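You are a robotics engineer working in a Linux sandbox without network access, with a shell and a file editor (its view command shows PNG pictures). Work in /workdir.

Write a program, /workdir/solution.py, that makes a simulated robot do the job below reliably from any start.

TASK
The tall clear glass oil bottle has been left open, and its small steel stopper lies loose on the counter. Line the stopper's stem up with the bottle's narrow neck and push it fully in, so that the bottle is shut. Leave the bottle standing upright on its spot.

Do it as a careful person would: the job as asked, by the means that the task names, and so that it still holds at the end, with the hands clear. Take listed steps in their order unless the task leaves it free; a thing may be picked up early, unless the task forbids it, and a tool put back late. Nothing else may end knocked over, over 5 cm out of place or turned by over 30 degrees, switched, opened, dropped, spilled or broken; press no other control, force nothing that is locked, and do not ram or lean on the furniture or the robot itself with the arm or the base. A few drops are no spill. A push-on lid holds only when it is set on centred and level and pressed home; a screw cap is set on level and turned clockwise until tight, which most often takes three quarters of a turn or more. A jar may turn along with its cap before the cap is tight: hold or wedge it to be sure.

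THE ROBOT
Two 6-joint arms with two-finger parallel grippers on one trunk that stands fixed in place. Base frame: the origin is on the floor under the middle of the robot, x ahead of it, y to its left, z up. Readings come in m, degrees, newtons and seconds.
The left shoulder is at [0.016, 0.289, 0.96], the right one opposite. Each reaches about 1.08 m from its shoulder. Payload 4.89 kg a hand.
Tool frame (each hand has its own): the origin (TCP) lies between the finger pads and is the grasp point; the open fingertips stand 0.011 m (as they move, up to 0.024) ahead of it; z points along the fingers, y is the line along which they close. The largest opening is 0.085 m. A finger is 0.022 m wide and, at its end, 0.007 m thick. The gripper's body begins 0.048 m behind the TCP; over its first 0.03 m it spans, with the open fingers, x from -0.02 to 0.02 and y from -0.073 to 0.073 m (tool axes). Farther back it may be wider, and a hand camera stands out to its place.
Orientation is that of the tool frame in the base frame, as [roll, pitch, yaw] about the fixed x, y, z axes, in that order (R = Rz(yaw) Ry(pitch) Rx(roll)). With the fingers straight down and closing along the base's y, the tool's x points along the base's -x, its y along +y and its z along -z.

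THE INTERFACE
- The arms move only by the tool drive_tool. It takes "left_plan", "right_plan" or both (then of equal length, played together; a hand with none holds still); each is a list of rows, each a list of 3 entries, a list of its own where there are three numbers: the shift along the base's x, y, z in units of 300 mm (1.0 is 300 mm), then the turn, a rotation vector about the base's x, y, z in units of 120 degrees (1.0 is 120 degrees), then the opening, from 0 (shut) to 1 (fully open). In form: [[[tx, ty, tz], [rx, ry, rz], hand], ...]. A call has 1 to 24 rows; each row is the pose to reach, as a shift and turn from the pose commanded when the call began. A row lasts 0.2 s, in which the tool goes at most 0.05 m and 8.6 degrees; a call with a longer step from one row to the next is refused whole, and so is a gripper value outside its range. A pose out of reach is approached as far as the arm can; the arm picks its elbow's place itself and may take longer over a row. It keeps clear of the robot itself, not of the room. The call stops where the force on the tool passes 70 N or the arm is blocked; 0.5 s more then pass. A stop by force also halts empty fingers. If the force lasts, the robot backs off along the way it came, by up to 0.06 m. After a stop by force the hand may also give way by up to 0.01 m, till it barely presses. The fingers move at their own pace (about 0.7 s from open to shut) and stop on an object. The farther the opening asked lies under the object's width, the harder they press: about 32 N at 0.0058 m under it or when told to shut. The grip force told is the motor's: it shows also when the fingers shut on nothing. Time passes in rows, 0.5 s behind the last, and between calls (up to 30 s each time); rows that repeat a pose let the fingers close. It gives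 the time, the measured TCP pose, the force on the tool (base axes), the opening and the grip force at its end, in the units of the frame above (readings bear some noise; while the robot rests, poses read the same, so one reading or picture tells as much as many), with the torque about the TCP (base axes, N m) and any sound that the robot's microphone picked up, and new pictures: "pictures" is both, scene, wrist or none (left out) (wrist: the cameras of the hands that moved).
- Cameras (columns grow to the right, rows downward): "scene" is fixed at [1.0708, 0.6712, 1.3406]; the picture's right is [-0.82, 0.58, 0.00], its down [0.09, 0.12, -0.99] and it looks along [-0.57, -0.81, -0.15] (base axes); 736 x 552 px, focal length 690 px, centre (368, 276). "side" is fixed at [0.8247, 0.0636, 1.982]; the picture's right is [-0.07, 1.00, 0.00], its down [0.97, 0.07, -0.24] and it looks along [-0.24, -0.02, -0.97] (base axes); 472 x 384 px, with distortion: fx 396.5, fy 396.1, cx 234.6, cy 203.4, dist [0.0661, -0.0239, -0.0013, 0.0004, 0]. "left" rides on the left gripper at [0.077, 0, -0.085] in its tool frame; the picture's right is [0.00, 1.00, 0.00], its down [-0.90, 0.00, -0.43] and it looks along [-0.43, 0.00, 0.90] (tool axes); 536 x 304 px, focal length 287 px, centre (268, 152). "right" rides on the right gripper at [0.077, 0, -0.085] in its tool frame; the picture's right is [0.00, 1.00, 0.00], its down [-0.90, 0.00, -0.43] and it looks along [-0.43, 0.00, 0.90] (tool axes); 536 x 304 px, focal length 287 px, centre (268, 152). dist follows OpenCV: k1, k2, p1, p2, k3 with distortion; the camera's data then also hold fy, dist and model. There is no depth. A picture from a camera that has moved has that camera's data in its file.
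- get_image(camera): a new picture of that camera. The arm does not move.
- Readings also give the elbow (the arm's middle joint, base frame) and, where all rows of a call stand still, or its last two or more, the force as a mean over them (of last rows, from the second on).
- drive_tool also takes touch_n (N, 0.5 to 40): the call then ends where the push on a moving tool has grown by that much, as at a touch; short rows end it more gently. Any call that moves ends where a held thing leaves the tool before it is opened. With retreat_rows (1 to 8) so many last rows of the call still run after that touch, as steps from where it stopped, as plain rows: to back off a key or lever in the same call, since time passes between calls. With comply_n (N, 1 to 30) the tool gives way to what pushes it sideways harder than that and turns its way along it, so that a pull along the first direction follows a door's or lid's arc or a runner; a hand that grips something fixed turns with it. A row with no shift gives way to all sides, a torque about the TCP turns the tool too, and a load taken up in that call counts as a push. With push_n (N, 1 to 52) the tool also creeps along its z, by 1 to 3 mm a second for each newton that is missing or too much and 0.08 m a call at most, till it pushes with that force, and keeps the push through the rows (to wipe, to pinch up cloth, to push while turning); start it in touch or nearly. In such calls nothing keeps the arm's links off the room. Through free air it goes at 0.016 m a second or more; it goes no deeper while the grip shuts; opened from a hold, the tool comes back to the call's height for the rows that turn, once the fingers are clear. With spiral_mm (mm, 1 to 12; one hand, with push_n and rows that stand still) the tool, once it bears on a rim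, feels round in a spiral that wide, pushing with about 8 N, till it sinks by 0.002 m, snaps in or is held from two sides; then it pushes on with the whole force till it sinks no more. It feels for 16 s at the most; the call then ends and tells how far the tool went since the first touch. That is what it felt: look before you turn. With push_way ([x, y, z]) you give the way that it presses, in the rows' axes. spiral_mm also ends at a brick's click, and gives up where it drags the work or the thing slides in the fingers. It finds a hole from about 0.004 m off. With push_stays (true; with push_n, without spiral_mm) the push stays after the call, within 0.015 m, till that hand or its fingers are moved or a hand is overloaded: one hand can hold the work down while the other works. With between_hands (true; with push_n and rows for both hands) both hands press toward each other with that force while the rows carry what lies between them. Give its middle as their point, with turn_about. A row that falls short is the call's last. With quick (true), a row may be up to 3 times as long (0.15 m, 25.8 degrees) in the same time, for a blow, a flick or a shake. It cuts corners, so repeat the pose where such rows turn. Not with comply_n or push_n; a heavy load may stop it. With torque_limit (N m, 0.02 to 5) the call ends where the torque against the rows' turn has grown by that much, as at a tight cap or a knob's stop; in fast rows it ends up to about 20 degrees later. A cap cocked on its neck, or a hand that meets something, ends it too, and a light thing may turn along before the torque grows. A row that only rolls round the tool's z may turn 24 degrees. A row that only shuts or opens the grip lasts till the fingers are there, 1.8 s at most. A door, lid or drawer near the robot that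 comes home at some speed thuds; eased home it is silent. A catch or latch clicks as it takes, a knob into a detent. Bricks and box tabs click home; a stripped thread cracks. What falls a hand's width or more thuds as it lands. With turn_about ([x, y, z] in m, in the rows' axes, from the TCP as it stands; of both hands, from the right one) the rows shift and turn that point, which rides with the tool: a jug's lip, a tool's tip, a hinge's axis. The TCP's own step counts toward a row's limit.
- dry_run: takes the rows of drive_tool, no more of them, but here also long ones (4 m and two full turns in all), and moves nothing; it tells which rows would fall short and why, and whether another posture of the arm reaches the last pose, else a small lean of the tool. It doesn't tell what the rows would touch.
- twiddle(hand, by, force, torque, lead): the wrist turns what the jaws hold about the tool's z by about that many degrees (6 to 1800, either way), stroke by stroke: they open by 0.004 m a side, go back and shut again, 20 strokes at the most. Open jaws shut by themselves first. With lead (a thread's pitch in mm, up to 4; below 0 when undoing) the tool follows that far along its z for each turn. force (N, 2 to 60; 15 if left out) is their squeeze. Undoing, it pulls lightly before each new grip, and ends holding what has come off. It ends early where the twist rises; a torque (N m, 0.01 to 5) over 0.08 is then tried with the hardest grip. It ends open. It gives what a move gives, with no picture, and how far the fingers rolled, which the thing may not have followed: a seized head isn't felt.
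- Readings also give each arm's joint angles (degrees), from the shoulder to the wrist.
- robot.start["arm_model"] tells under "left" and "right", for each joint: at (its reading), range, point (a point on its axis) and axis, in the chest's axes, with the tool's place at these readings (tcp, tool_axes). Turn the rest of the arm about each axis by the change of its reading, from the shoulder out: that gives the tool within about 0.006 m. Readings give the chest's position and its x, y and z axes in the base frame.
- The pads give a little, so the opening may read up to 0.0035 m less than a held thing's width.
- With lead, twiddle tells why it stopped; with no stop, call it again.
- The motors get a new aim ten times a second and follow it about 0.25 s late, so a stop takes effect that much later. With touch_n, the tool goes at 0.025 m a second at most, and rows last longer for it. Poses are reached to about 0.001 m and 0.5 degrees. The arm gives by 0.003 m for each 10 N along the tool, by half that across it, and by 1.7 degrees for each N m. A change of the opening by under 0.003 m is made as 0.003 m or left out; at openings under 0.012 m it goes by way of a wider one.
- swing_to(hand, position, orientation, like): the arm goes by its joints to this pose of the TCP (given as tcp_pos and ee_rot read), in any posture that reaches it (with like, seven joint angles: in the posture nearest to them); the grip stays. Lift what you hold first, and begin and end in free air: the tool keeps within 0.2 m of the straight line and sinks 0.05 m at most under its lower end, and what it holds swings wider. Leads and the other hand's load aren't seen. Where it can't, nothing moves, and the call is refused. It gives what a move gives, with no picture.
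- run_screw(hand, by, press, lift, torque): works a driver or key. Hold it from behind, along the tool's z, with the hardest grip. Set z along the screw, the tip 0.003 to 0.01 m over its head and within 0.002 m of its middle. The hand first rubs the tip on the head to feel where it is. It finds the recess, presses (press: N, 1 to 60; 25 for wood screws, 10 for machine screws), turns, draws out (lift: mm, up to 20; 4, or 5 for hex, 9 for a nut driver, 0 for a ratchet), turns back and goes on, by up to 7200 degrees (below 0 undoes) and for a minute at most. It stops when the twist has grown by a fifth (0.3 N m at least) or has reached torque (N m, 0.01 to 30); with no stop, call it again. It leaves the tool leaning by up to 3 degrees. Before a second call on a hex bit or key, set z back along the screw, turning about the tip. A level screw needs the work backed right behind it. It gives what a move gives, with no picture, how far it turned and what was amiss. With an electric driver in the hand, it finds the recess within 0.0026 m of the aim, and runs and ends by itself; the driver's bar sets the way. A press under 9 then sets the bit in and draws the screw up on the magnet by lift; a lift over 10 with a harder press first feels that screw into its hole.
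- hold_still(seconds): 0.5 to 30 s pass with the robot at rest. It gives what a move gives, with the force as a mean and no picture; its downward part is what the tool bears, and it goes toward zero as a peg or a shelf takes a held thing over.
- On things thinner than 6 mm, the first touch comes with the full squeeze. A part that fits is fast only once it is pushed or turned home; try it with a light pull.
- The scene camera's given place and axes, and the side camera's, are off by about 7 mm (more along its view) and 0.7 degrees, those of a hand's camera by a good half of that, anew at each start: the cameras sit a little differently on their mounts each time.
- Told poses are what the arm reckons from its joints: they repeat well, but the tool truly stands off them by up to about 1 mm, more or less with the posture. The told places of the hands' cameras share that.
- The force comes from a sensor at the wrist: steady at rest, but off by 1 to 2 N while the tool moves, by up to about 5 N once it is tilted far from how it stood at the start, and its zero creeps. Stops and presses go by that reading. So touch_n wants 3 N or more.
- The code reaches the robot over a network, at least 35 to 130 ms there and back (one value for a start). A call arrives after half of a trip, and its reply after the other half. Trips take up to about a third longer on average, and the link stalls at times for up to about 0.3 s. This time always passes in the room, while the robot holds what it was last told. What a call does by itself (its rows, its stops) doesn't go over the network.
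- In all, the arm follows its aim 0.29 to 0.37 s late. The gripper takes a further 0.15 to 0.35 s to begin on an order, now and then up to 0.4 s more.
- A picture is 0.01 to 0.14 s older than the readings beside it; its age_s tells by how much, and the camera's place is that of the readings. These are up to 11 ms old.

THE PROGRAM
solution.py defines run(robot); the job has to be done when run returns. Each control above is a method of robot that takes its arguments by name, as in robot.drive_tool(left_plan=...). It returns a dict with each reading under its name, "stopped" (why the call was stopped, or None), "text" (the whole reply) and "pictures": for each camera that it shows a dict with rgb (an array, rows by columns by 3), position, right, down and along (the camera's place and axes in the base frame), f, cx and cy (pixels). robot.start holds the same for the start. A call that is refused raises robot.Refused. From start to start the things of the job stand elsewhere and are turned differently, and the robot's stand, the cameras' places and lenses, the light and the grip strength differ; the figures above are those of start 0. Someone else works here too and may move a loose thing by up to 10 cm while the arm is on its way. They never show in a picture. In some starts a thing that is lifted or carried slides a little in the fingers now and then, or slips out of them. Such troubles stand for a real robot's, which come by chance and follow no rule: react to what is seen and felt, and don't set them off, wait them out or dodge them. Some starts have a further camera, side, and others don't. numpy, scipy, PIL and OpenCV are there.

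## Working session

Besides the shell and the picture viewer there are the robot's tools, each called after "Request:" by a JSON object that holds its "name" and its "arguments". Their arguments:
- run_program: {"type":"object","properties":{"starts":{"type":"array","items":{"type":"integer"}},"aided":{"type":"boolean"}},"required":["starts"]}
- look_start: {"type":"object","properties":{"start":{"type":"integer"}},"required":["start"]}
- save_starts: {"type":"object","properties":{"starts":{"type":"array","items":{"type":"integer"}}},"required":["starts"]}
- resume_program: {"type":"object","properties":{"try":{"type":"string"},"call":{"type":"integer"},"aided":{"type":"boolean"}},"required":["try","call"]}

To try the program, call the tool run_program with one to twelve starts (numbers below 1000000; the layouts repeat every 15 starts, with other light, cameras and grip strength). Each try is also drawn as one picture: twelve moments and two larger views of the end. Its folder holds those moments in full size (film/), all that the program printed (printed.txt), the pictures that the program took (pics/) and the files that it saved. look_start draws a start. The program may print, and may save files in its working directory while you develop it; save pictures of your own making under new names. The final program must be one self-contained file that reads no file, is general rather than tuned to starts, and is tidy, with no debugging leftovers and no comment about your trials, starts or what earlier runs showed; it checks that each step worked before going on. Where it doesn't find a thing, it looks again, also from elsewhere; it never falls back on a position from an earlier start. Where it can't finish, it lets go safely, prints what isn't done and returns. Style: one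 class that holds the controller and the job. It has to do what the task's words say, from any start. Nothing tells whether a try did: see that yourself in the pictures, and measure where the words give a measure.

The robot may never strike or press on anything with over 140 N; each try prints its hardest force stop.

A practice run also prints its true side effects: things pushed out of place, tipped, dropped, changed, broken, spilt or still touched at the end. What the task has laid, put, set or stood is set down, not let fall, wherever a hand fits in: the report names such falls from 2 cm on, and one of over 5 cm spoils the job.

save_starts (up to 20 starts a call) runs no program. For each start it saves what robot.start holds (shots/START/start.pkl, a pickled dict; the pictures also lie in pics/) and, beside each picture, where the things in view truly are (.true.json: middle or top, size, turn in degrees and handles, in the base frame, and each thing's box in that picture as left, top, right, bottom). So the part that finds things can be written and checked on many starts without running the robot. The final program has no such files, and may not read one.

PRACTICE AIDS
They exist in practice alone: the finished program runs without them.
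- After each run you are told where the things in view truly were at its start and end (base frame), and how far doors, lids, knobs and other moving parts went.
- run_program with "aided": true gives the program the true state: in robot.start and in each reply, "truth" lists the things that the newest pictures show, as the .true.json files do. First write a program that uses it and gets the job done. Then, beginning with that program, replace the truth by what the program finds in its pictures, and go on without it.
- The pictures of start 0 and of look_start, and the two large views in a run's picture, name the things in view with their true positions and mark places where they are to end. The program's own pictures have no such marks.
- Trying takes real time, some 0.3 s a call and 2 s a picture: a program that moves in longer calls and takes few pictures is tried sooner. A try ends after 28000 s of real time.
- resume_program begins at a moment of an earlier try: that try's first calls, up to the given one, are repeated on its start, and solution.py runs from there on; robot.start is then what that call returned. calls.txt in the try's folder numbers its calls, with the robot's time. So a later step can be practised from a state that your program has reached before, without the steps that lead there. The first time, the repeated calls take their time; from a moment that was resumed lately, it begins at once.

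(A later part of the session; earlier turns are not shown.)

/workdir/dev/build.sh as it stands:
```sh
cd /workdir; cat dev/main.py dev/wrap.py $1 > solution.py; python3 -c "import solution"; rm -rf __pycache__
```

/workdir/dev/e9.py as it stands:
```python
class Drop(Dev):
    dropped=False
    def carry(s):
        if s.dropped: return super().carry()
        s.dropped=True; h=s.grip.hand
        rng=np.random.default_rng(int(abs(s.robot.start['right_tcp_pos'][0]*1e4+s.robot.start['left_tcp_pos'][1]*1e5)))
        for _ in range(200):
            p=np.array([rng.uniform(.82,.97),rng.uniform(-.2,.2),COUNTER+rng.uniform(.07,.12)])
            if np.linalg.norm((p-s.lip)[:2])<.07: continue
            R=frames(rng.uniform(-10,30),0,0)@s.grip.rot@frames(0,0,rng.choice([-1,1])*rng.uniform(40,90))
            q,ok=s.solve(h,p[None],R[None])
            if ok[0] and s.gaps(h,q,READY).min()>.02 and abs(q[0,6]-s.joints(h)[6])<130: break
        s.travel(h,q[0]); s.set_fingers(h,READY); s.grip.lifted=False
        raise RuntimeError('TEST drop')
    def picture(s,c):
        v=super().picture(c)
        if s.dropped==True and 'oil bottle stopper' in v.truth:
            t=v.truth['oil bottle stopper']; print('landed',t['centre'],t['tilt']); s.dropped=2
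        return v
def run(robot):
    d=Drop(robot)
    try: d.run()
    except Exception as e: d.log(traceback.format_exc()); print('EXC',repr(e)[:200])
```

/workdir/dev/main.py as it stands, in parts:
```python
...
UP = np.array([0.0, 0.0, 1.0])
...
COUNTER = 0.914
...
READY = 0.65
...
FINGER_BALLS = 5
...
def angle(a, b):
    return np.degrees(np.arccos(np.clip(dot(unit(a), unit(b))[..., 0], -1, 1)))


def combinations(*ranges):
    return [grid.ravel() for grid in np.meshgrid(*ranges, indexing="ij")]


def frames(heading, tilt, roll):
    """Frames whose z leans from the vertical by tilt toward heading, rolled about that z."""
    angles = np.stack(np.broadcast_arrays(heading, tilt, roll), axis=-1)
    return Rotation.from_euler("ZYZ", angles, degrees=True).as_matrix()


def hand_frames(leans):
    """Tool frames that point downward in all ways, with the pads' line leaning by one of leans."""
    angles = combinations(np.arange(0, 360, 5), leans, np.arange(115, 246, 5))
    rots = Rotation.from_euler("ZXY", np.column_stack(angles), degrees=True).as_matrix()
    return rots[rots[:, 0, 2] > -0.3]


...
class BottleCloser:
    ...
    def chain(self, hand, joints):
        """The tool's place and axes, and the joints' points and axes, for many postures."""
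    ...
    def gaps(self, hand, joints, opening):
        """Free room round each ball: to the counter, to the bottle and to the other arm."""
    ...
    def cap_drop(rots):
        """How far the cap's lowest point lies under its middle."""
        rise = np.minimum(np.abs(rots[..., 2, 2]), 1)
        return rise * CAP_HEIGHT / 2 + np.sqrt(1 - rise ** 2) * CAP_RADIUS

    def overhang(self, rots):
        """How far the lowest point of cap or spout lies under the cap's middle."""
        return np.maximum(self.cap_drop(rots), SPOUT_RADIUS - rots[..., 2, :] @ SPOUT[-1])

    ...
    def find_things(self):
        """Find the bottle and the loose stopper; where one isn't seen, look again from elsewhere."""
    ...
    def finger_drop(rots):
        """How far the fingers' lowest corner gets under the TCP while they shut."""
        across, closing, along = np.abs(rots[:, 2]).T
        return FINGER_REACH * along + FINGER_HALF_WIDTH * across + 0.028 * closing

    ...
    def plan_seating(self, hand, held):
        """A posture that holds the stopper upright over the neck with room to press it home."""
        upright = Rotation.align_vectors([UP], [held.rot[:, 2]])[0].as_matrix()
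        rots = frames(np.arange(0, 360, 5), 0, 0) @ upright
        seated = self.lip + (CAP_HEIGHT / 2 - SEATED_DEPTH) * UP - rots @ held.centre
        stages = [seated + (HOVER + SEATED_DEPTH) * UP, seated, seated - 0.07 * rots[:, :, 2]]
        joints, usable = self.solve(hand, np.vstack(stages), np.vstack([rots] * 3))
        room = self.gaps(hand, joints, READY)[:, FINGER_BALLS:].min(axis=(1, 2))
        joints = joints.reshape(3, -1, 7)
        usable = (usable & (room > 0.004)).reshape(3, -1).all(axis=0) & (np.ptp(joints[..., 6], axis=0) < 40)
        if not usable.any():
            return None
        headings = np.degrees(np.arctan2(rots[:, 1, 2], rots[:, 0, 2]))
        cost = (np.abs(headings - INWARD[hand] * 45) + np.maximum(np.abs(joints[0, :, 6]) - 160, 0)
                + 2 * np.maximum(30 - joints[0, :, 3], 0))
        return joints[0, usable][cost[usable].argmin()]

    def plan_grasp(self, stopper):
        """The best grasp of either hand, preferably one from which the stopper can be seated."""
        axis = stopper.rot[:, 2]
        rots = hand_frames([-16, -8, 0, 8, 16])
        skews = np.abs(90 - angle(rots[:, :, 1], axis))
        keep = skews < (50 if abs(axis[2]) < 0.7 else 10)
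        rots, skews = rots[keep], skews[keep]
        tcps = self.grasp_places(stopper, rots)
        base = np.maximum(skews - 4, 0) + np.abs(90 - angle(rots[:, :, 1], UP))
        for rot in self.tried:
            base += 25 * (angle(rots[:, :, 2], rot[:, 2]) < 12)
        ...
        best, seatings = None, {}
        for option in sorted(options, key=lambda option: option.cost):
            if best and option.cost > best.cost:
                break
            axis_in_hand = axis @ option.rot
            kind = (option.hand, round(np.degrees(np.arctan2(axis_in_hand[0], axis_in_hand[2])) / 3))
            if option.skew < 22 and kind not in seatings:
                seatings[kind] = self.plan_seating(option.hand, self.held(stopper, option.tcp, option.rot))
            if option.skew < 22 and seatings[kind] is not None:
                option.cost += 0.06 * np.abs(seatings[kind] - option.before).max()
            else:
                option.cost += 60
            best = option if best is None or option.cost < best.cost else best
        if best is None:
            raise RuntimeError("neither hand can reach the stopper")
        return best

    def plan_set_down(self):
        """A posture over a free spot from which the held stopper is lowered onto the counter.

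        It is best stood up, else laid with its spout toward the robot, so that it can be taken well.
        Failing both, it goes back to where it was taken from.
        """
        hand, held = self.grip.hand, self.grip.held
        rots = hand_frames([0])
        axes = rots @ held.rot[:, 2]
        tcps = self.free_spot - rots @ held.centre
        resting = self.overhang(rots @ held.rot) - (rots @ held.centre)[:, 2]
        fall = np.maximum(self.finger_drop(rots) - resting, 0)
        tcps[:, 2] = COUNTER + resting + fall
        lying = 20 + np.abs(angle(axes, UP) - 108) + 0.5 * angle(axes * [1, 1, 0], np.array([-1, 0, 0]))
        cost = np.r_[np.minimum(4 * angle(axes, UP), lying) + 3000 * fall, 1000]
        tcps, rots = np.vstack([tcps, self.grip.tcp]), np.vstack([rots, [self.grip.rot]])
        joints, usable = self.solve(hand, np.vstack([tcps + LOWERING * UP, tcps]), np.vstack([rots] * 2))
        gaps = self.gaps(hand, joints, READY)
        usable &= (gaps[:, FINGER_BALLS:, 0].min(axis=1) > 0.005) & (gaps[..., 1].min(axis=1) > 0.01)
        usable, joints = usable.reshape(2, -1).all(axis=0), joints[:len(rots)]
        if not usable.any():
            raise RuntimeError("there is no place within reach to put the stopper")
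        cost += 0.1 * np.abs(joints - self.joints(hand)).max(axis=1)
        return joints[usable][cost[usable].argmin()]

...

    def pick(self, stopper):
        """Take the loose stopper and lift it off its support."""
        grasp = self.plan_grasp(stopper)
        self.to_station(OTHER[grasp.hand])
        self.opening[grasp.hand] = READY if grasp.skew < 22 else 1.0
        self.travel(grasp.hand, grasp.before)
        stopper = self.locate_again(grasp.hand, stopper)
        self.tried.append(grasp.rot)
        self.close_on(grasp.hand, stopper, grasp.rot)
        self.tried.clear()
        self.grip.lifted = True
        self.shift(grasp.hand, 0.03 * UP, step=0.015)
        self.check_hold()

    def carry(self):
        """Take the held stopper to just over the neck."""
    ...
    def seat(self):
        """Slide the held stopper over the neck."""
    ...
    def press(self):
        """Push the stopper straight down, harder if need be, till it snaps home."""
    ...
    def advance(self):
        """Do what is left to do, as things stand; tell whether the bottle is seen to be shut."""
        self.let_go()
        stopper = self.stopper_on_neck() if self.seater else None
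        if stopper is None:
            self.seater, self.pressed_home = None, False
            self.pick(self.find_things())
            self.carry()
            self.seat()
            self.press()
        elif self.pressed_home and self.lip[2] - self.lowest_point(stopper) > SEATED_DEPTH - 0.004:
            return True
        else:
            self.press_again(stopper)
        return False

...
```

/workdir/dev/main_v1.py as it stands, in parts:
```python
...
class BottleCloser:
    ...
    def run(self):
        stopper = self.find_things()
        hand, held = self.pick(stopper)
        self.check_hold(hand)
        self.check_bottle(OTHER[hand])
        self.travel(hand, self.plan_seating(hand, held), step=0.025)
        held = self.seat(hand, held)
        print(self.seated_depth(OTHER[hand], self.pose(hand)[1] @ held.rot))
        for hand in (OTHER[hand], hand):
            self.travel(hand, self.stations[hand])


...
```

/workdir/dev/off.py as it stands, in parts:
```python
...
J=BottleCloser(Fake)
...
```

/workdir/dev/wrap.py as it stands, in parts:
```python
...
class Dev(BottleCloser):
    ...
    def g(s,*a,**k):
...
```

```bash
cd /workdir; python3 - <<'E'
p='dev/main.py'; s=open(p).read()
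def rep(a,b,n=1):
    global s
    assert s.count(a)==n,(s.count(a),a)
    s=s.replace(a,b)
def between(a,b,new):
    global s
    i=s.index(a); j=s.index(b,i)
    s=s[:i]+new+s[j:]
between('''    def plan_set_down''','''        tcps, rots = np.vstack([tcps, self.grip.tcp])''','''    def plan_set_down(self):
        """A posture from which the held stopper is lowered onto the counter near where it first stood.

        It is best stood up, else laid with its spout toward the robot, so that it can be taken well.
        Failing both, it goes back to where it was taken from.
        """
        hand, held = self.grip.hand, self.grip.held
        rots = hand_frames([0])
        axes = rots @ held.rot[:, 2]
        resting = self.overhang(rots @ held.rot) - (rots @ held.centre)[:, 2]
        fall = np.maximum(self.finger_drop(rots) - resting, 0)
        lying = 20 + 0.6 * np.abs(angle(axes, UP) - 112) + angle(axes * [1, 1, 0], np.array([-1, 0, 0]))
        awkward = np.minimum(4 * angle(axes, UP), lying) + 3000 * fall
        kinds, xs, ys = combinations(np.flatnonzero(fall < 0.012), [0, -0.055], [-0.06, 0, 0.06])
        rots = rots[kinds]
        tcps = self.free_spot + np.c_[xs, ys, 0 * xs] - rots @ held.centre
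        tcps[:, 2] = COUNTER + (resting + fall)[kinds]
        cost = np.r_[awkward[kinds] + 150 * np.hypot(xs, ys), 1000]
''')
rep('''            if option.skew < 22 and seatings[kind] is not None:
                option.cost += 0.06 * np.abs(seatings[kind] - option.before).max()
            else:
                option.cost += 60
''','''            option.seatable = option.skew < 22 and seatings[kind] is not None
            if option.seatable:
                option.cost += 0.06 * np.abs(seatings[kind] - option.before).max()
            else:
                option.cost += 40 + 0.7 * angle(option.rot[:, 2], -UP)
''')
rep('''        """The best grasp of either hand, preferably one from which the stopper can be seated."""
''','''        """The best grasp of either hand: one that can seat the stopper, else a steep one to turn it."""
''')
rep('''    def pick(self, stopper):
        """Take the loose stopper and lift it off its support."""
        grasp = self.plan_grasp(stopper)
''','''    def pick(self, stopper, grasp):
        """Take the loose stopper and lift it off its support."""
''')
rep('''            self.pick(self.find_things())
            self.carry()
            self.seat()
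            self.press()
''','''            stopper = self.find_things()
            grasp = self.plan_grasp(stopper)
            self.pick(stopper, grasp)
            if grasp.seatable:
                self.carry()
                self.seat()
                self.press()
''')
open(p,'w').write(s)
E
cat > dev/t_regrasp.py <<'E'
from off import *
LAY={3:((.915,.135),(.9,-.07)),8:((.868,.06),(.85,-.07)),11:((.979,.01),(.9,-.07)),10:((.933,.002),(.9,-.12)),7:((.89,.18),(.85,-.07)),1:((.95,.02),(.9,-.07))}
ST={'left':[20,0,0,80,100,90,0],'right':[20,0,0,80,100,90,0]}
J.state=dict(J.state)
def lying(x,y,hd):
    R=frames(hd,115,90); return SimpleNamespace(centre=np.array([x,y,COUNTER+J.cap_drop(R)]),rot=R)
for k in map(int,sys.argv[1:]):
    b,f=LAY[k]; J.lip=np.r_[b,1.182]; J.free_spot=np.r_[f,.924]
    for x,y in ((f[0]+.04,f[1]-.03),):
      for hd in (-100,-70,-35,0,35,70,110):
        st=lying(x,y,hd); o=[]
        for n in range(5):
            for h in ST: J.state[h+'_joint angles']=ST[h]
            try: g=J.plan_grasp(st)
            except RuntimeError: o.append('none'); break
            z=g.rot[:,2]; o.append(f'{g.hand[0].upper() if g.seatable else g.hand[0]}({np.degrees(np.arctan2(z[1],z[0])):.0f},{np.degrees(np.arcsin(-z[2])):.0f},sk{g.skew:.0f})')
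            if g.seatable: break
            J.state[g.hand+'_joint angles']=g.before
            J.grip=SimpleNamespace(hand=g.hand,tcp=g.tcp,rot=g.rot,held=J.held(st,g.tcp,g.rot))
            q=J.plan_set_down(); t,R,_,_=J.chain(g.hand,q[None]); c=t[0]+R[0]@J.grip.held.centre; a=R[0]@J.grip.held.rot[:,2]
            h2=np.degrees(np.arctan2(a[1],a[0])); o.append(f'->[{c[0]:.2f},{c[1]:.2f},hd{h2:.0f},t{angle(a,UP):.0f}]'); st=lying(c[0],c[1],h2)
        print(k,hd,*o,flush=True)
E
export OMP_NUM_THREADS=1 OPENBLAS_NUM_THREADS=1; (python3 dev/t_regrasp.py 3 8 7 > /tmp/a.txt & python3 dev/t_regrasp.py 11 10 1 > /tmp/b.txt; wait); cat /tmp/a.txt /tmp/b.txt
```

```text
3 -100 R(75,45,sk5)
3 -70 R(91,49,sk6)
3 -35 R(74,68,sk15)
3 0 l(-5,50,sk5) ->[0.84,-0.07,hd180,t170] L(-5,40,sk4)
3 35 r(35,75,sk0) ->[0.90,-0.07,hd180,t140] L(-5,40,sk5)
3 70 L(-59,52,sk19)
3 110 L(-60,50,sk9)
8 -100 R(75,45,sk5)
8 -70 R(100,40,sk9)
8 -35 R(82,81,sk1)
8 0 l(0,65,sk0) ->[0.79,-0.07,hd180,t145] L(-5,40,sk5)
8 35 r(35,85,sk0) ->[0.85,-0.07,hd-180,t120] L(-5,40,sk5)
8 70 L(-49,68,sk6)
8 110 L(-49,69,sk3)
7 -100 R(75,40,sk5)
7 -70 R(100,45,sk9)
7 -35 R(78,71,sk2)
7 0 l(0,65,sk0) ->[0.79,-0.07,hd180,t145] L(-5,40,sk5)
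7 35 r(35,85,sk0) ->[0.85,-0.07,hd-180,t120] L(-5,40,sk5)
7 70 L(-63,65,sk2)
7 110 L(-65,45,sk5)
11 -100 R(75,45,sk5)
11 -70 R(91,49,sk6)
11 -35 R(74,68,sk15)
11 0 l(-5,50,sk5) ->[0.84,-0.07,hd180,t170] L(-5,40,sk4)
11 35 r(35,75,sk0) ->[0.90,-0.07,hd-180,t140] L(-5,40,sk5)
11 70 R(-34,68,sk19)
11 110 L(-34,56,sk2)
10 -100 R(75,45,sk5)
10 -70 R(91,49,sk6)
10 -35 R(73,71,sk6)
10 0 r(0,80,sk0) ->[0.85,-0.12,hd-180,t120] L(-5,40,sk5)
10 35 r(35,80,sk0) ->[0.85,-0.12,hd-180,t120] L(-5,40,sk5)
10 70 R(-43,71,sk2)
10 110 L(-44,52,sk2)
1 -100 R(75,45,sk5)
1 -70 R(91,49,sk6)
1 -35 R(74,68,sk15)
1 0 l(-5,50,sk5) ->[0.84,-0.07,hd180,t170] L(-5,40,sk4)
1 35 r(35,75,sk0) ->[0.90,-0.07,hd180,t140] L(-5,40,sk5)
1 70 R(-34,68,sk19)
1 110 L(-29,56,sk6)
```

```bash
cd /workdir; python3 - <<'E'
p='dev/main.py'; s=open(p).read()
def rep(a,b,n=1):
    global s
    assert s.count(a)==n,(s.count(a),a)
    s=s.replace(a,b)
def between(a,b,new):
    global s
    i=s.index(a); j=s.index(b,i)
    s=s[:i]+new+s[j:]
rep("room = self.gaps(hand, joints, READY)[:, FINGER_BALLS:].min(axis=(1, 2))","room = self.gaps(hand, joints, READY)[:, FINGER_BALLS:, :2].min(axis=(1, 2))")
between('''        resting = self.overhang(rots @ held.rot) - (rots''','''        tcps, rots = np.vstack([tcps, self.grip.tcp])''','''        heights = np.maximum(self.overhang(rots @ held.rot), self.finger_drop(rots) + (rots @ held.centre)[:, 2])
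        falls = heights - self.cap_drop(rots @ held.rot)
        lying = 20 + 0.6 * np.abs(angle(axes, UP) - 112) + angle(axes * [1, 1, 0], np.array([-1, 0, 0]))
        awkward = np.minimum(4 * angle(axes, UP), lying) + 3000 * falls
        kinds, xs, ys = combinations(np.flatnonzero(falls < 0.015), [0, -0.055], [-0.06, 0, 0.06])
        rots = rots[kinds]
        tcps = np.c_[self.free_spot[0] + xs, self.free_spot[1] + ys, COUNTER + heights[kinds]] - rots @ held.centre
        cost = np.r_[awkward[kinds] + 150 * np.hypot(xs, ys), 1000]
''')
open(p,'w').write(s)
E
sed -i 's/for hd in (-100,-70,-35,0,35,70,110)/for hd in (-50,-20,0,20,45)/; s/((f\[0\]+.04,f\[1\]-.03),)/((f[0]+.04,f[1]-.03),(1.0,-.15))/' dev/t_regrasp.py
export OMP_NUM_THREADS=1 OPENBLAS_NUM_THREADS=1; (python3 dev/t_regrasp.py 3 8 > /tmp/a.txt & python3 dev/t_regrasp.py 11 10 > /tmp/b.txt; wait); cat /tmp/a.txt /tmp/b.txt
```

```text
3 -50 R(63,71,sk2)
3 -20 l(-25,55,sk5) ->[0.85,-0.13,hd-95,t105] R(80,45,sk5)
3 0 l(-5,50,sk5) ->[0.84,-0.13,hd-95,t105] R(80,45,sk5)
3 20 r(20,75,sk0) ->[0.85,-0.13,hd-180,t125] L(-5,40,sk5)
3 45 r(45,75,sk0) ->[0.85,-0.13,hd180,t125] L(-5,40,sk5)
3 -50 r(-9,68,sk2) ->[0.84,-0.13,hd120,t100] L(-55,40,sk5)
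3 -20 r(-15,65,sk5) ->[0.85,-0.07,hd115,t105] L(-60,40,sk5)
3 0 r(0,65,sk0) ->[0.84,-0.07,hd115,t105] L(-60,40,sk5)
3 20 r(20,65,sk0) ->[0.84,-0.07,hd115,t105] L(-60,40,sk5)
3 45 r(45,65,sk0) ->[0.84,-0.07,hd115,t105] L(-60,40,sk5)
8 -50 R(67,81,sk1)
8 -20 R(78,73,sk2)
8 0 l(0,65,sk0) ->[0.80,-0.13,hd-105,t110] R(70,40,sk5)
8 20 r(20,85,sk0) ->[0.80,-0.07,hd-180,t110] L(-5,40,sk5)
8 45 R(-53,73,sk2)
8 -50 r(-9,68,sk2) ->[0.80,-0.13,hd-180,t115] L(-5,40,sk5)
8 -20 r(-15,65,sk5) ->[0.80,-0.13,hd180,t125] L(-5,40,sk5)
8 0 r(0,65,sk0) ->[0.80,-0.13,hd-180,t125] L(-5,40,sk5)
8 20 r(20,65,sk0) ->[0.80,-0.13,hd-180,t125] L(-5,40,sk5)
8 45 r(45,65,sk0) ->[0.80,-0.13,hd-180,t125] L(-5,40,sk5)
11 -50 R(63,71,sk2)
11 -20 l(-15,55,sk5) ->[0.85,-0.07,hd-105,t105] R(70,45,sk5)
11 0 l(-5,50,sk5) ->[0.84,-0.01,hd-110,t105] L(27,77,sk1)
11 20 r(20,75,sk0) ->[0.85,-0.13,hd-180,t125] L(-5,40,sk5)
11 45 r(45,75,sk0) ->[0.85,-0.13,hd-180,t125] L(-5,40,sk5)
11 -50 r(-9,68,sk2) ->[0.84,-0.13,hd120,t100] L(-55,35,sk5)
11 -20 r(-15,65,sk5) ->[0.85,-0.07,hd115,t105] L(-60,35,sk5)
11 0 r(0,65,sk0) ->[0.84,-0.07,hd115,t105] L(-60,35,sk5)
11 20 r(20,65,sk0) ->[0.84,-0.07,hd115,t105] L(-60,35,sk5)
11 45 r(45,65,sk0) ->[0.84,-0.07,hd115,t105] L(-60,35,sk5)
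10 -50 R(63,71,sk2)
10 -20 l(-15,45,sk5) ->[0.84,-0.12,hd-90,t105] R(85,45,sk5)
10 0 r(0,80,sk0) ->[0.85,-0.18,hd175,t115] L(-10,40,sk5)
10 20 r(20,80,sk0) ->[0.85,-0.18,hd175,t115] L(-10,40,sk5)
10 45 r(45,75,sk0) ->[0.85,-0.18,hd-180,t120] L(-5,40,sk5)
10 -50 r(-9,68,sk2) ->[0.85,-0.18,hd170,t120] L(-15,35,sk5)
10 -20 r(-15,65,sk5) ->[0.85,-0.18,hd120,t105] L(-55,40,sk5)
10 0 r(0,65,sk0) ->[0.84,-0.18,hd120,t105] L(-55,40,sk5)
10 20 r(20,65,sk0) ->[0.84,-0.18,hd120,t105] L(-55,40,sk5)
10 45 r(45,65,sk0) ->[0.84,-0.18,hd120,t105] L(-55,40,sk5)
```

```bash
cd /workdir; sh dev/build.sh dev/e9.py
```

```text
(no output)
```

Request:
{"name": "run_program", "arguments": {"starts": [8,16,17,18,19,21,22,25,26,28], "aided": true}}

```text
start 8: the program ran to its end; ended at 230 s after 99 calls; force stops 0; side effects: none; picture: runs/023_start8/film.png
truly, at the start (base frame, m): glass oil bottle middle [0.868, 0.06, 1.048], turned 160.0 degrees
truly, at the end (base frame, m): glass oil bottle middle [0.868, 0.06, 1.048], turned 160.0 degrees; oil bottle stopper middle [0.868, 0.06, 1.197], turned -146.0 degrees
truly, parts that move: cutlery drawer slides from 0 (shut) to 420 (open) mm: 0 at the start, 0 to 0 on the way, 0 at the end; kitchen scale tare button slides from 0 (shut) to 2 (open) mm: -0 at the start, -0 to -0 on the way, -0 at the end; dial turns from 0 (shut) to 355 (open) degrees: 0 at the start, 0 to 0 on the way, 0 at the end; linen drawer slides from 0 (shut) to 420 (open) mm: 0 at the start, 0 to 0 on the way, 0 at the end
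Trying again: TEST drop.
landed [0.95, 0.113, 0.922] 116
Trying again: the fingers don't hold the stopper by its cap.
The bottle is shut.

start 16: the program ran to its end; ended at 222 s after 99 calls; force stops 0; side effects: none; picture: runs/023_start16/film.png
truly, at the start (base frame, m): glass oil bottle middle [0.95, 0.02, 1.048], turned -42.0 degrees
truly, at the end (base frame, m): glass oil bottle middle [0.95, 0.02, 1.048], turned -42.0 degrees; oil bottle stopper middle [0.95, 0.02, 1.197], turned -102.0 degrees
truly, parts that move: cutlery drawer slides from 0 (shut) to 420 (open) mm: 0 at the start, 0 to 0 on the way, 0 at the end; kitchen scale tare button slides from 0 (shut) to 2 (open) mm: -0 at the start, -0 to -0 on the way, -0 at the end
Trying again: TEST drop.
landed [0.767, 0.121, 0.926] 104
Trying again: the stopper can't be stood on the neck from this grasp.
The bottle is shut.

start 17: the program ran to its end; ended at 156 s after 65 calls; force stops 0; side effects: none; picture: runs/023_start17/film.png
truly, at the start (base frame, m): glass oil bottle middle [0.877, 0.16, 1.048], turned 86.0 degrees
truly, at the end (base frame, m): glass oil bottle middle [0.877, 0.16, 1.048], turned 86.0 degrees; oil bottle stopper middle [0.877, 0.16, 1.197], turned -100.0 degrees
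truly, parts that move: cutlery drawer slides from 0 (shut) to 420 (open) mm: 0 at the start, 0 to 0 on the way, 0 at the end; kitchen scale tare button slides from 0 (shut) to 2 (open) mm: -0 at the start, -0 to -0 on the way, -0 at the end; linen drawer slides from 0 (shut) to 420 (open) mm: 0 at the start, 0 to 0 on the way, 0 at the end
Trying again: TEST drop.
landed [0.914, 0.025, 0.922] 116
The bottle is shut.

start 18: the program ran to its end; ended at 359 s after 139 calls; force stops 0; side effects: none; picture: runs/023_start18/film.png
truly, at the start (base frame, m): glass oil bottle middle [0.915, 0.135, 1.048], turned 110.0 degrees
truly, at the end (base frame, m): glass oil bottle middle [0.915, 0.135, 1.048], turned 110.0 degrees; oil bottle stopper middle [0.915, 0.135, 1.197], turned 75.0 degrees
truly, parts that move: cutlery drawer slides from 0 (shut) to 420 (open) mm: 0 at the start, 0 to 0 on the way, 0 at the end; kitchen scale tare button slides from 0 (shut) to 2 (open) mm: -0 at the start, -0 to -0 on the way, -0 at the end; linen drawer slides from 0 (shut) to 420 (open) mm: 0 at the start, 0 to 0 on the way, 0 at the end
Trying again: TEST drop.
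landed [1.052, -0.116, 0.927] 96
Trying again: the hand met something on its way to the stopper.
Trying again: the hand met something on its way to the stopper.
The bottle is shut.

start 19: the program ran to its end; ended at 272 s after 108 calls; force stops 0; side effects: oil bottle/cap is still touched; picture: runs/023_start19/film.png
truly, at the start (base frame, m): glass oil bottle middle [0.923, 0.187, 1.048], turned -172.0 degrees
truly, at the end (base frame, m): glass oil bottle middle [0.923, 0.187, 1.048], turned -172.0 degrees; oil bottle stopper middle [0.936, -0.022, 0.953], turned -124.0 degrees; cutlery drawer middle [0.965, 0.07, 0.743], slid to 0.0 (shut 0.0, open 0.42); cooling rack middle [1.155, 0.11, 0.923], turned -90.0 degrees; kitchen scale tare button middle [1.049, -0.285, 0.933], slid to -0.0 (shut 0.0, open 0.002); kitchen scale middle [1.135, -0.23, 0.923], turned -90.0 degrees; paprika jar middle [1.365, -0.04, 0.964], turned -90.0 degrees; lid middle [1.365, -0.04, 1.008], turned -90.0 degrees
truly, parts that move: cutlery drawer slides from 0 (shut) to 420 (open) mm: 0 at the start, 0 to 0 on the way, 0 at the end; kitchen scale tare button slides from 0 (shut) to 2 (open) mm: -0 at the start, -0 to -0 on the way, -0 at the end; linen drawer slides from 0 (shut) to 420 (open) mm: 0 at the start, 0 to 0 on the way, 0 at the end
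Trying again: TEST drop.
landed [0.936, -0.023, 0.922] 116
Trying again: the right arm fell short of its goal.
Trying again: the right arm fell short of its goal.
Trying again: the right arm fell short of its goal.
Trying again: the right arm fell short of its goal.
Trying again: the right arm fell short of its goal.
Trying again: the right arm fell short of its goal.
Trying again: the right arm fell short of its goal.
Trying again: the right arm fell short of its goal.
Trying again: the right arm fell short of its goal.
Trying again: the right arm fell short of its goal.
Trying again: the right arm fell short of its goal.
Trying again: the right arm fell short of its goal.
The hands aren't back at their stations: the right arm fell short of its goal.
Not done: the stopper isn't seen to be home in the bottle.

start 21: the program ran to its end; ended at 205 s after 89 calls; force stops 0; side effects: none; picture: runs/023_start21/film.png
truly, at the start (base frame, m): glass oil bottle middle [0.927, 0.078, 1.048], turned -116.0 degrees
truly, at the end (base frame, m): glass oil bottle middle [0.927, 0.078, 1.048], turned -116.0 degrees; oil bottle stopper middle [0.927, 0.078, 1.197], turned -105.0 degrees
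truly, parts that move: cutlery drawer slides from 0 (shut) to 420 (open) mm: 0 at the start, 0 to 0 on the way, 0 at the end; kitchen scale tare button slides from 0 (shut) to 2 (open) mm: -0 at the start, -0 to -0 on the way, -0 at the end
Trying again: TEST drop.
landed [0.966, -0.056, 0.922] 116
The bottle is shut.

start 22: the program ran to its end; ended at 274 s after 108 calls; force stops 0; side effects: none; picture: runs/023_start22/film.png
truly, at the start (base frame, m): glass oil bottle middle [0.892, 0.182, 1.048], turned -16.0 degrees
truly, at the end (base frame, m): glass oil bottle middle [0.892, 0.182, 1.048], turned -16.0 degrees; oil bottle stopper middle [0.735, -0.45, 0.929], turned 62.0 degrees
truly, parts that move: cutlery drawer slides from 0 (shut) to 420 (open) mm: 0 at the start, 0 to 0 on the way, 0 at the end; kitchen scale tare button slides from 0 (shut) to 2 (open) mm: -0 at the start, -0 to -0 on the way, -0 at the end; linen drawer slides from 0 (shut) to 420 (open) mm: 0 at the start, 0 to 0 on the way, 0 at the end; dial turns from 0 (shut) to 355 (open) degrees: 0 at the start, 0 to 0 on the way, 0 at the end; mixing drawer slides from 0 (shut) to 420 (open) mm: 0 at the start, 0 to 0 on the way, 0 at the end; pantry drawer slides from 0 (shut) to 420 (open) mm: 0 at the start, 0 to 0 on the way, 0 at the end
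Trying again: TEST drop.
landed [0.735, -0.45, 0.929] 90
No close view: the left arm fell short of its goal.
No close view: the right camera can't get a view.
Giving up: the stopper isn't seen within reach.
Not done: the stopper isn't seen to be home in the bottle.

start 25: the program ran to its end; ended at 151 s after 67 calls; force stops 0; side effects: none; picture: runs/023_start25/film.png
truly, at the start (base frame, m): glass oil bottle middle [0.933, 0.002, 1.048], turned 110.0 degrees
truly, at the end (base frame, m): glass oil bottle middle [0.933, 0.002, 1.048], turned 110.0 degrees; oil bottle stopper middle [0.933, 0.002, 1.197], turned -18.0 degrees
truly, parts that move: cutlery drawer slides from 0 (shut) to 420 (open) mm: 0 at the start, 0 to 0 on the way, 0 at the end; kitchen scale tare button slides from 0 (shut) to 2 (open) mm: -0 at the start, -0 to -0 on the way, -0 at the end; mixing drawer slides from 0 (shut) to 420 (open) mm: 0 at the start, 0 to 0 on the way, 0 at the end
Trying again: TEST drop.
landed [0.846, 0.311, 0.926] 101
The bottle is shut.

start 26: the program ran to its end; ended at 149 s after 63 calls; force stops 0; side effects: none; picture: runs/023_start26/film.png
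truly, at the start (base frame, m): glass oil bottle middle [0.979, 0.01, 1.048], turned -87.0 degrees
truly, at the end (base frame, m): glass oil bottle middle [0.979, 0.01, 1.048], turned -86.0 degrees; oil bottle stopper middle [0.979, 0.01, 1.197], turned 113.0 degrees
truly, parts that move: cutlery drawer slides from 0 (shut) to 420 (open) mm: 0 at the start, 0 to 0 on the way, 0 at the end; kitchen scale tare button slides from 0 (shut) to 2 (open) mm: -0 at the start, -0 to -0 on the way, -0 at the end
Trying again: TEST drop.
landed [0.917, -0.028, 0.928] 96
The bottle is shut.

start 28: the program ran to its end; ended at 151 s after 65 calls; force stops 0; side effects: none; picture: runs/023_start28/film.png
truly, at the start (base frame, m): glass oil bottle middle [0.938, 0.022, 1.048], turned 90.0 degrees
truly, at the end (base frame, m): glass oil bottle middle [0.938, 0.022, 1.048], turned 90.0 degrees; oil bottle stopper middle [0.938, 0.022, 1.197], turned -33.0 degrees
truly, parts that move: cutlery drawer slides from 0 (shut) to 420 (open) mm: 0 at the start, 0 to 0 on the way, 0 at the end; kitchen scale tare button slides from 0 (shut) to 2 (open) mm: -0 at the start, -0 to -0 on the way, -0 at the end
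Trying again: TEST drop.
landed [0.865, -0.179, 0.946] 0
The bottle is shut.
```

```bash
cd /workdir; python3 dev/st.py 'runs/023_*'; grep -n -A22 "^pick (" runs/023_start19/log.txt | tail -26 | cut -c1-210; grep "^plan_grasp" runs/023_start19/log.txt | sed 's/(.*->//' | cut -c1-220;  tail -5 runs/023_start19/calls.txt | cut -c1-600; echo; grep "^likeliest" runs/023_start22/log.txt | sed 's/(.*->//'; grep -B4 -A3 "fell short" runs/023_start22/log.txt | cut -c1-200 | head -20
```

```text
023_start16 S0.43 a0.51 S0.45 a0.52 x:carry down S0.61 a0.64 n2.1 h0.50 P1 N0.66/13.6
023_start17 S0.38 a0.48 S0.69 a0.59 n2.4 h0.68 P1 N0.71/16.3
023_start18 S0.45 a0.49 S0.48 a0.44 x:pick S0.49 a0.52 x:pick S0.49 a0.48 down S0.50 a0.44 n2.4 h0.62 P4 N0.56/14.6
023_start19 S0.45 a0.54 S0.52 a0.64 x:follow_bottle down x:set_down x:follow_bottle down x:set_down x:follow_bottle down x:set_down x:follow_bottle down x:set_down x:follow_bottle down x:set_down x:follow_bottle down x:set_down x:follow_bottle down x:set_down x:follow_bottle down x:set_down x:follow_bottle down x:set_down x:follow_bottle down x:set_down x:follow_bottle down x:set_down x:follow_bottle down x:set_down x:follow_bottle down x:set_down
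023_start21 S0.48 a0.55 S0.70 a0.53 down S0.61 a0.56 n2.4 h0.58 P1 N0.82/17.3
023_start22 S0.50 a0.51 S0.21 S0.22 S0.23 S0.24 S0.25
023_start25 S0.44 a0.49 S0.59 a0.55 n2.6 h0.60 P2 N0.75/18.9
023_start26 S0.43 a0.52 S0.52 a0.41 n2.6 h0.51 P1 N0.64/15.3
023_start28 S0.42 a0.54 S0.46 a0.42 n2.2 h0.65 P1 N0.67/14.6
023_start8 S0.48 a0.45 S0.52 a0.48 x:pick down S0.67 a0.50 n2.5 h0.60 n2.2 h0.60 P2 N0.82/15.6
49-search_stopper ((v9 v10) [ 0.924 -0.012  0.929]) -> {centre=[ 0.9188 -0.0107  0.931 ] rot=z[ 0.799 -0.44  -0.41 ] score=0.3918}  [9.0s]
50-plan_grasp ({centre=[ 0.9188 -0.0107  0.931 ] rot=z[ 0.799 -0.44  -0.41 ] score=0.3918}) -> {hand=left tcp=[ 0.9199 -0.0112  0.9411] rot=z[ 0.296 -0.171 -0.94 ] before=[ 17.  59.   0.  28. 107.  86. 168.] co
--
60:pick ({centre=[ 0.9188 -0.0107  0.931 ] rot=z[ 0.799 -0.44  -0.41 ] score=0.3918} {hand=left tcp=[ 0.9199 -0.0112  0.9411] rot=z[ 0.296 -0.171 -0.94 ] before=[ 17.  59.   0.  28. 107.  86. 168.] cost=64.63 s
61- drive right 1  99.6 [0.6532, -0.2106, 1.3007] [-179.7, 24.1, -141.9] F [0.3, -0.3, 1.5] w 0.0852  
62-pic 12 right [ 0.5696 -0.2783  1.3469] [ 0.6025  0.466  -0.6479] [([0.923, 0.187, 1.048], -172.0, 0), ([0.936, -0.022, 0.953], -123.0, 113)]
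63- drive right 24  105.3 [0.6681, 0.1032, 1.2793] [-141.2, -58.7, -38.2] F [-1.4, -1.1, 1.4] w 0.0852  
64- drive right 4  106.6 [0.6332, 0.1427, 1.2768] [-157.8, -70.7, -18.7] F [-1.6, -1.3, 1.5] w 0.0852  
65-follow_bottle RAISED the right arm fell short of its goal
66-set_down RAISED the right arm fell short of its goal
67- drive right 24  112.2 [0.6669, -0.1932, 1.2952] [-171.6, 23.9, -129.3] F [0.2, 0.5, 1.7] w 0.0852  
68- drive right 2  113.3 [0.6533, -0.2112, 1.3006] [-179.7, 24.5, -141.9] F [0.6, 0.5, 1.3] w 0.0852  
69-pic 13 right [ 0.5695 -0.279   1.3463] [ 0.6054  0.4697 -0.6425] [([0.923, 0.187, 1.048], -172.0, 0), ([0.936, -0.022, 0.953], -123.0, 113)]
70- drive right 24  119.0 [0.6685, 0.1034, 1.2798] [-140.5, -58.5, -39.2] F [-0.3, -1.3, 0.6] w 0.0852  
71- drive right 4  120.3 [0.6334, 0.142, 1.2764] [-158.6, -70.6, -17.5] F [-1.4, -1.9, 1.4] w 0.0852  
72-follow_bottle RAISED the right arm fell short of its goal
73-set_down RAISED the right arm fell short of its goal
74- drive right 24  125.9 [0.667, -0.1943, 1.2955] [-171.7, 23.8, -129.7] F [0.1, 0.3, 1.3] w 0.0852  
75- drive right 2  127.2 [0.6535, -0.2107, 1.3002] [-179.9, 24.2, -141.9] F [-0.1, -0.2, 1.9] w 0.0852  
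76-pic 14 right [ 0.5703 -0.2788  1.3463] [ 0.6003  0.471  -0.6464] [([0.923, 0.187, 1.048], -172.0, 0), ([0.936, -0.022, 0.953], -123.0, 113)]
77- drive right 24  132.9 [0.6681, 0.104, 1.2796] [-140.9, -58.4, -38.6] F [-1.1, -1.3, 1.3] w 0.0852  
78- drive right 4  134.2 [0.6339, 0.1418, 1.2762] [-158.6, -70.8, -17.6] F [-1.4, -1.6, 1.2] w 0.0852  
79-follow_bottle RAISED the right arm fell short of its goal
80-set_down RAISED the right arm fell short of its goal
81- drive right 24  139.8 [0.6673, -0.1941, 1.2948] [-171.7, 23.9, -129.7] F [0.2, 0.3, 1.3] w 0.0852  
82- drive right 2  140.9 [0.6528, -0.211, 1.3015] [-179.8, 24.4, -141.9] F [-0.4, -0.1, 1.9] w 0.0852  
plan_grasp  {hand=left tcp=[ 0.8942 -0.0649  0.9376] rot=z[ 0.628 -0.527 -0.574] before=[ 16.  49.   0.  72. 174.  71. 166.] cost=2.464 skew=0.8995 seatable=True}  [1.6s]
plan_grasp  {hand=left tcp=[ 0.9199 -0.0112  0.9411] rot=z[ 0.296 -0.171 -0.94 ] before=[ 17.  59.   0.  28. 107.  86. 168.] cost=64.63 skew=1.081 seatable=False}  [3.9s]
104 264.0 s drive_tool
105 265.1 s drive_tool
106 265.2 s get_image
107 270.8 s drive_tool
108 272.2 s drive_tool

likeliest_spot  [ 0.848 -0.072  0.929]  [0.1s]
likeliest_spot  [1.036 0.272 0.946]  [0.1s]
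likeliest_spot  [1.036 0.2   0.929]  [0.1s]
likeliest_spot  [0.96  0.096 0.946]  [0.1s]
likeliest_spot  [ 0.988 -0.212  0.946]  [0.1s]
likeliest_spot  [0.692 0.24  0.929]  [0.1s]
likeliest_spot  [ 0.996 -0.084  0.929]  [0.1s]
```

```bash
cd /workdir; ls; ls dev; wc -l dev/main.py
```

```text
dev
pics
runs
shots
solution.py
start0
base0.py
base1.py
build.sh
calib.pkl
cam.py
e1.py
e10.py
e2.py
e3.py
e4.py
e5.py
e6.py
e7.py
e8.py
e9.py
feat.pkl
kin.py
lv.py
main.py
main_v1.py
main_v2.py
mont.py
off.py
right.png
scene.png
set_a0.pkl
set_a1.pkl
side.png
st.py
t_bot.py
t_cov.py
t_feat.py
t_fing.py
t_geo.py
t_meas.py
t_neck.py
t_on.py
t_plan.py
t_regrasp.py
t_score.py
t_score2.py
t_search.py
t_set.py
t_side.py
t_vote.py
t_votes.py
v.py
vis.py
vis0.py
wrap.py
z.png
z.py
z2.png
1016 dev/main.py
```

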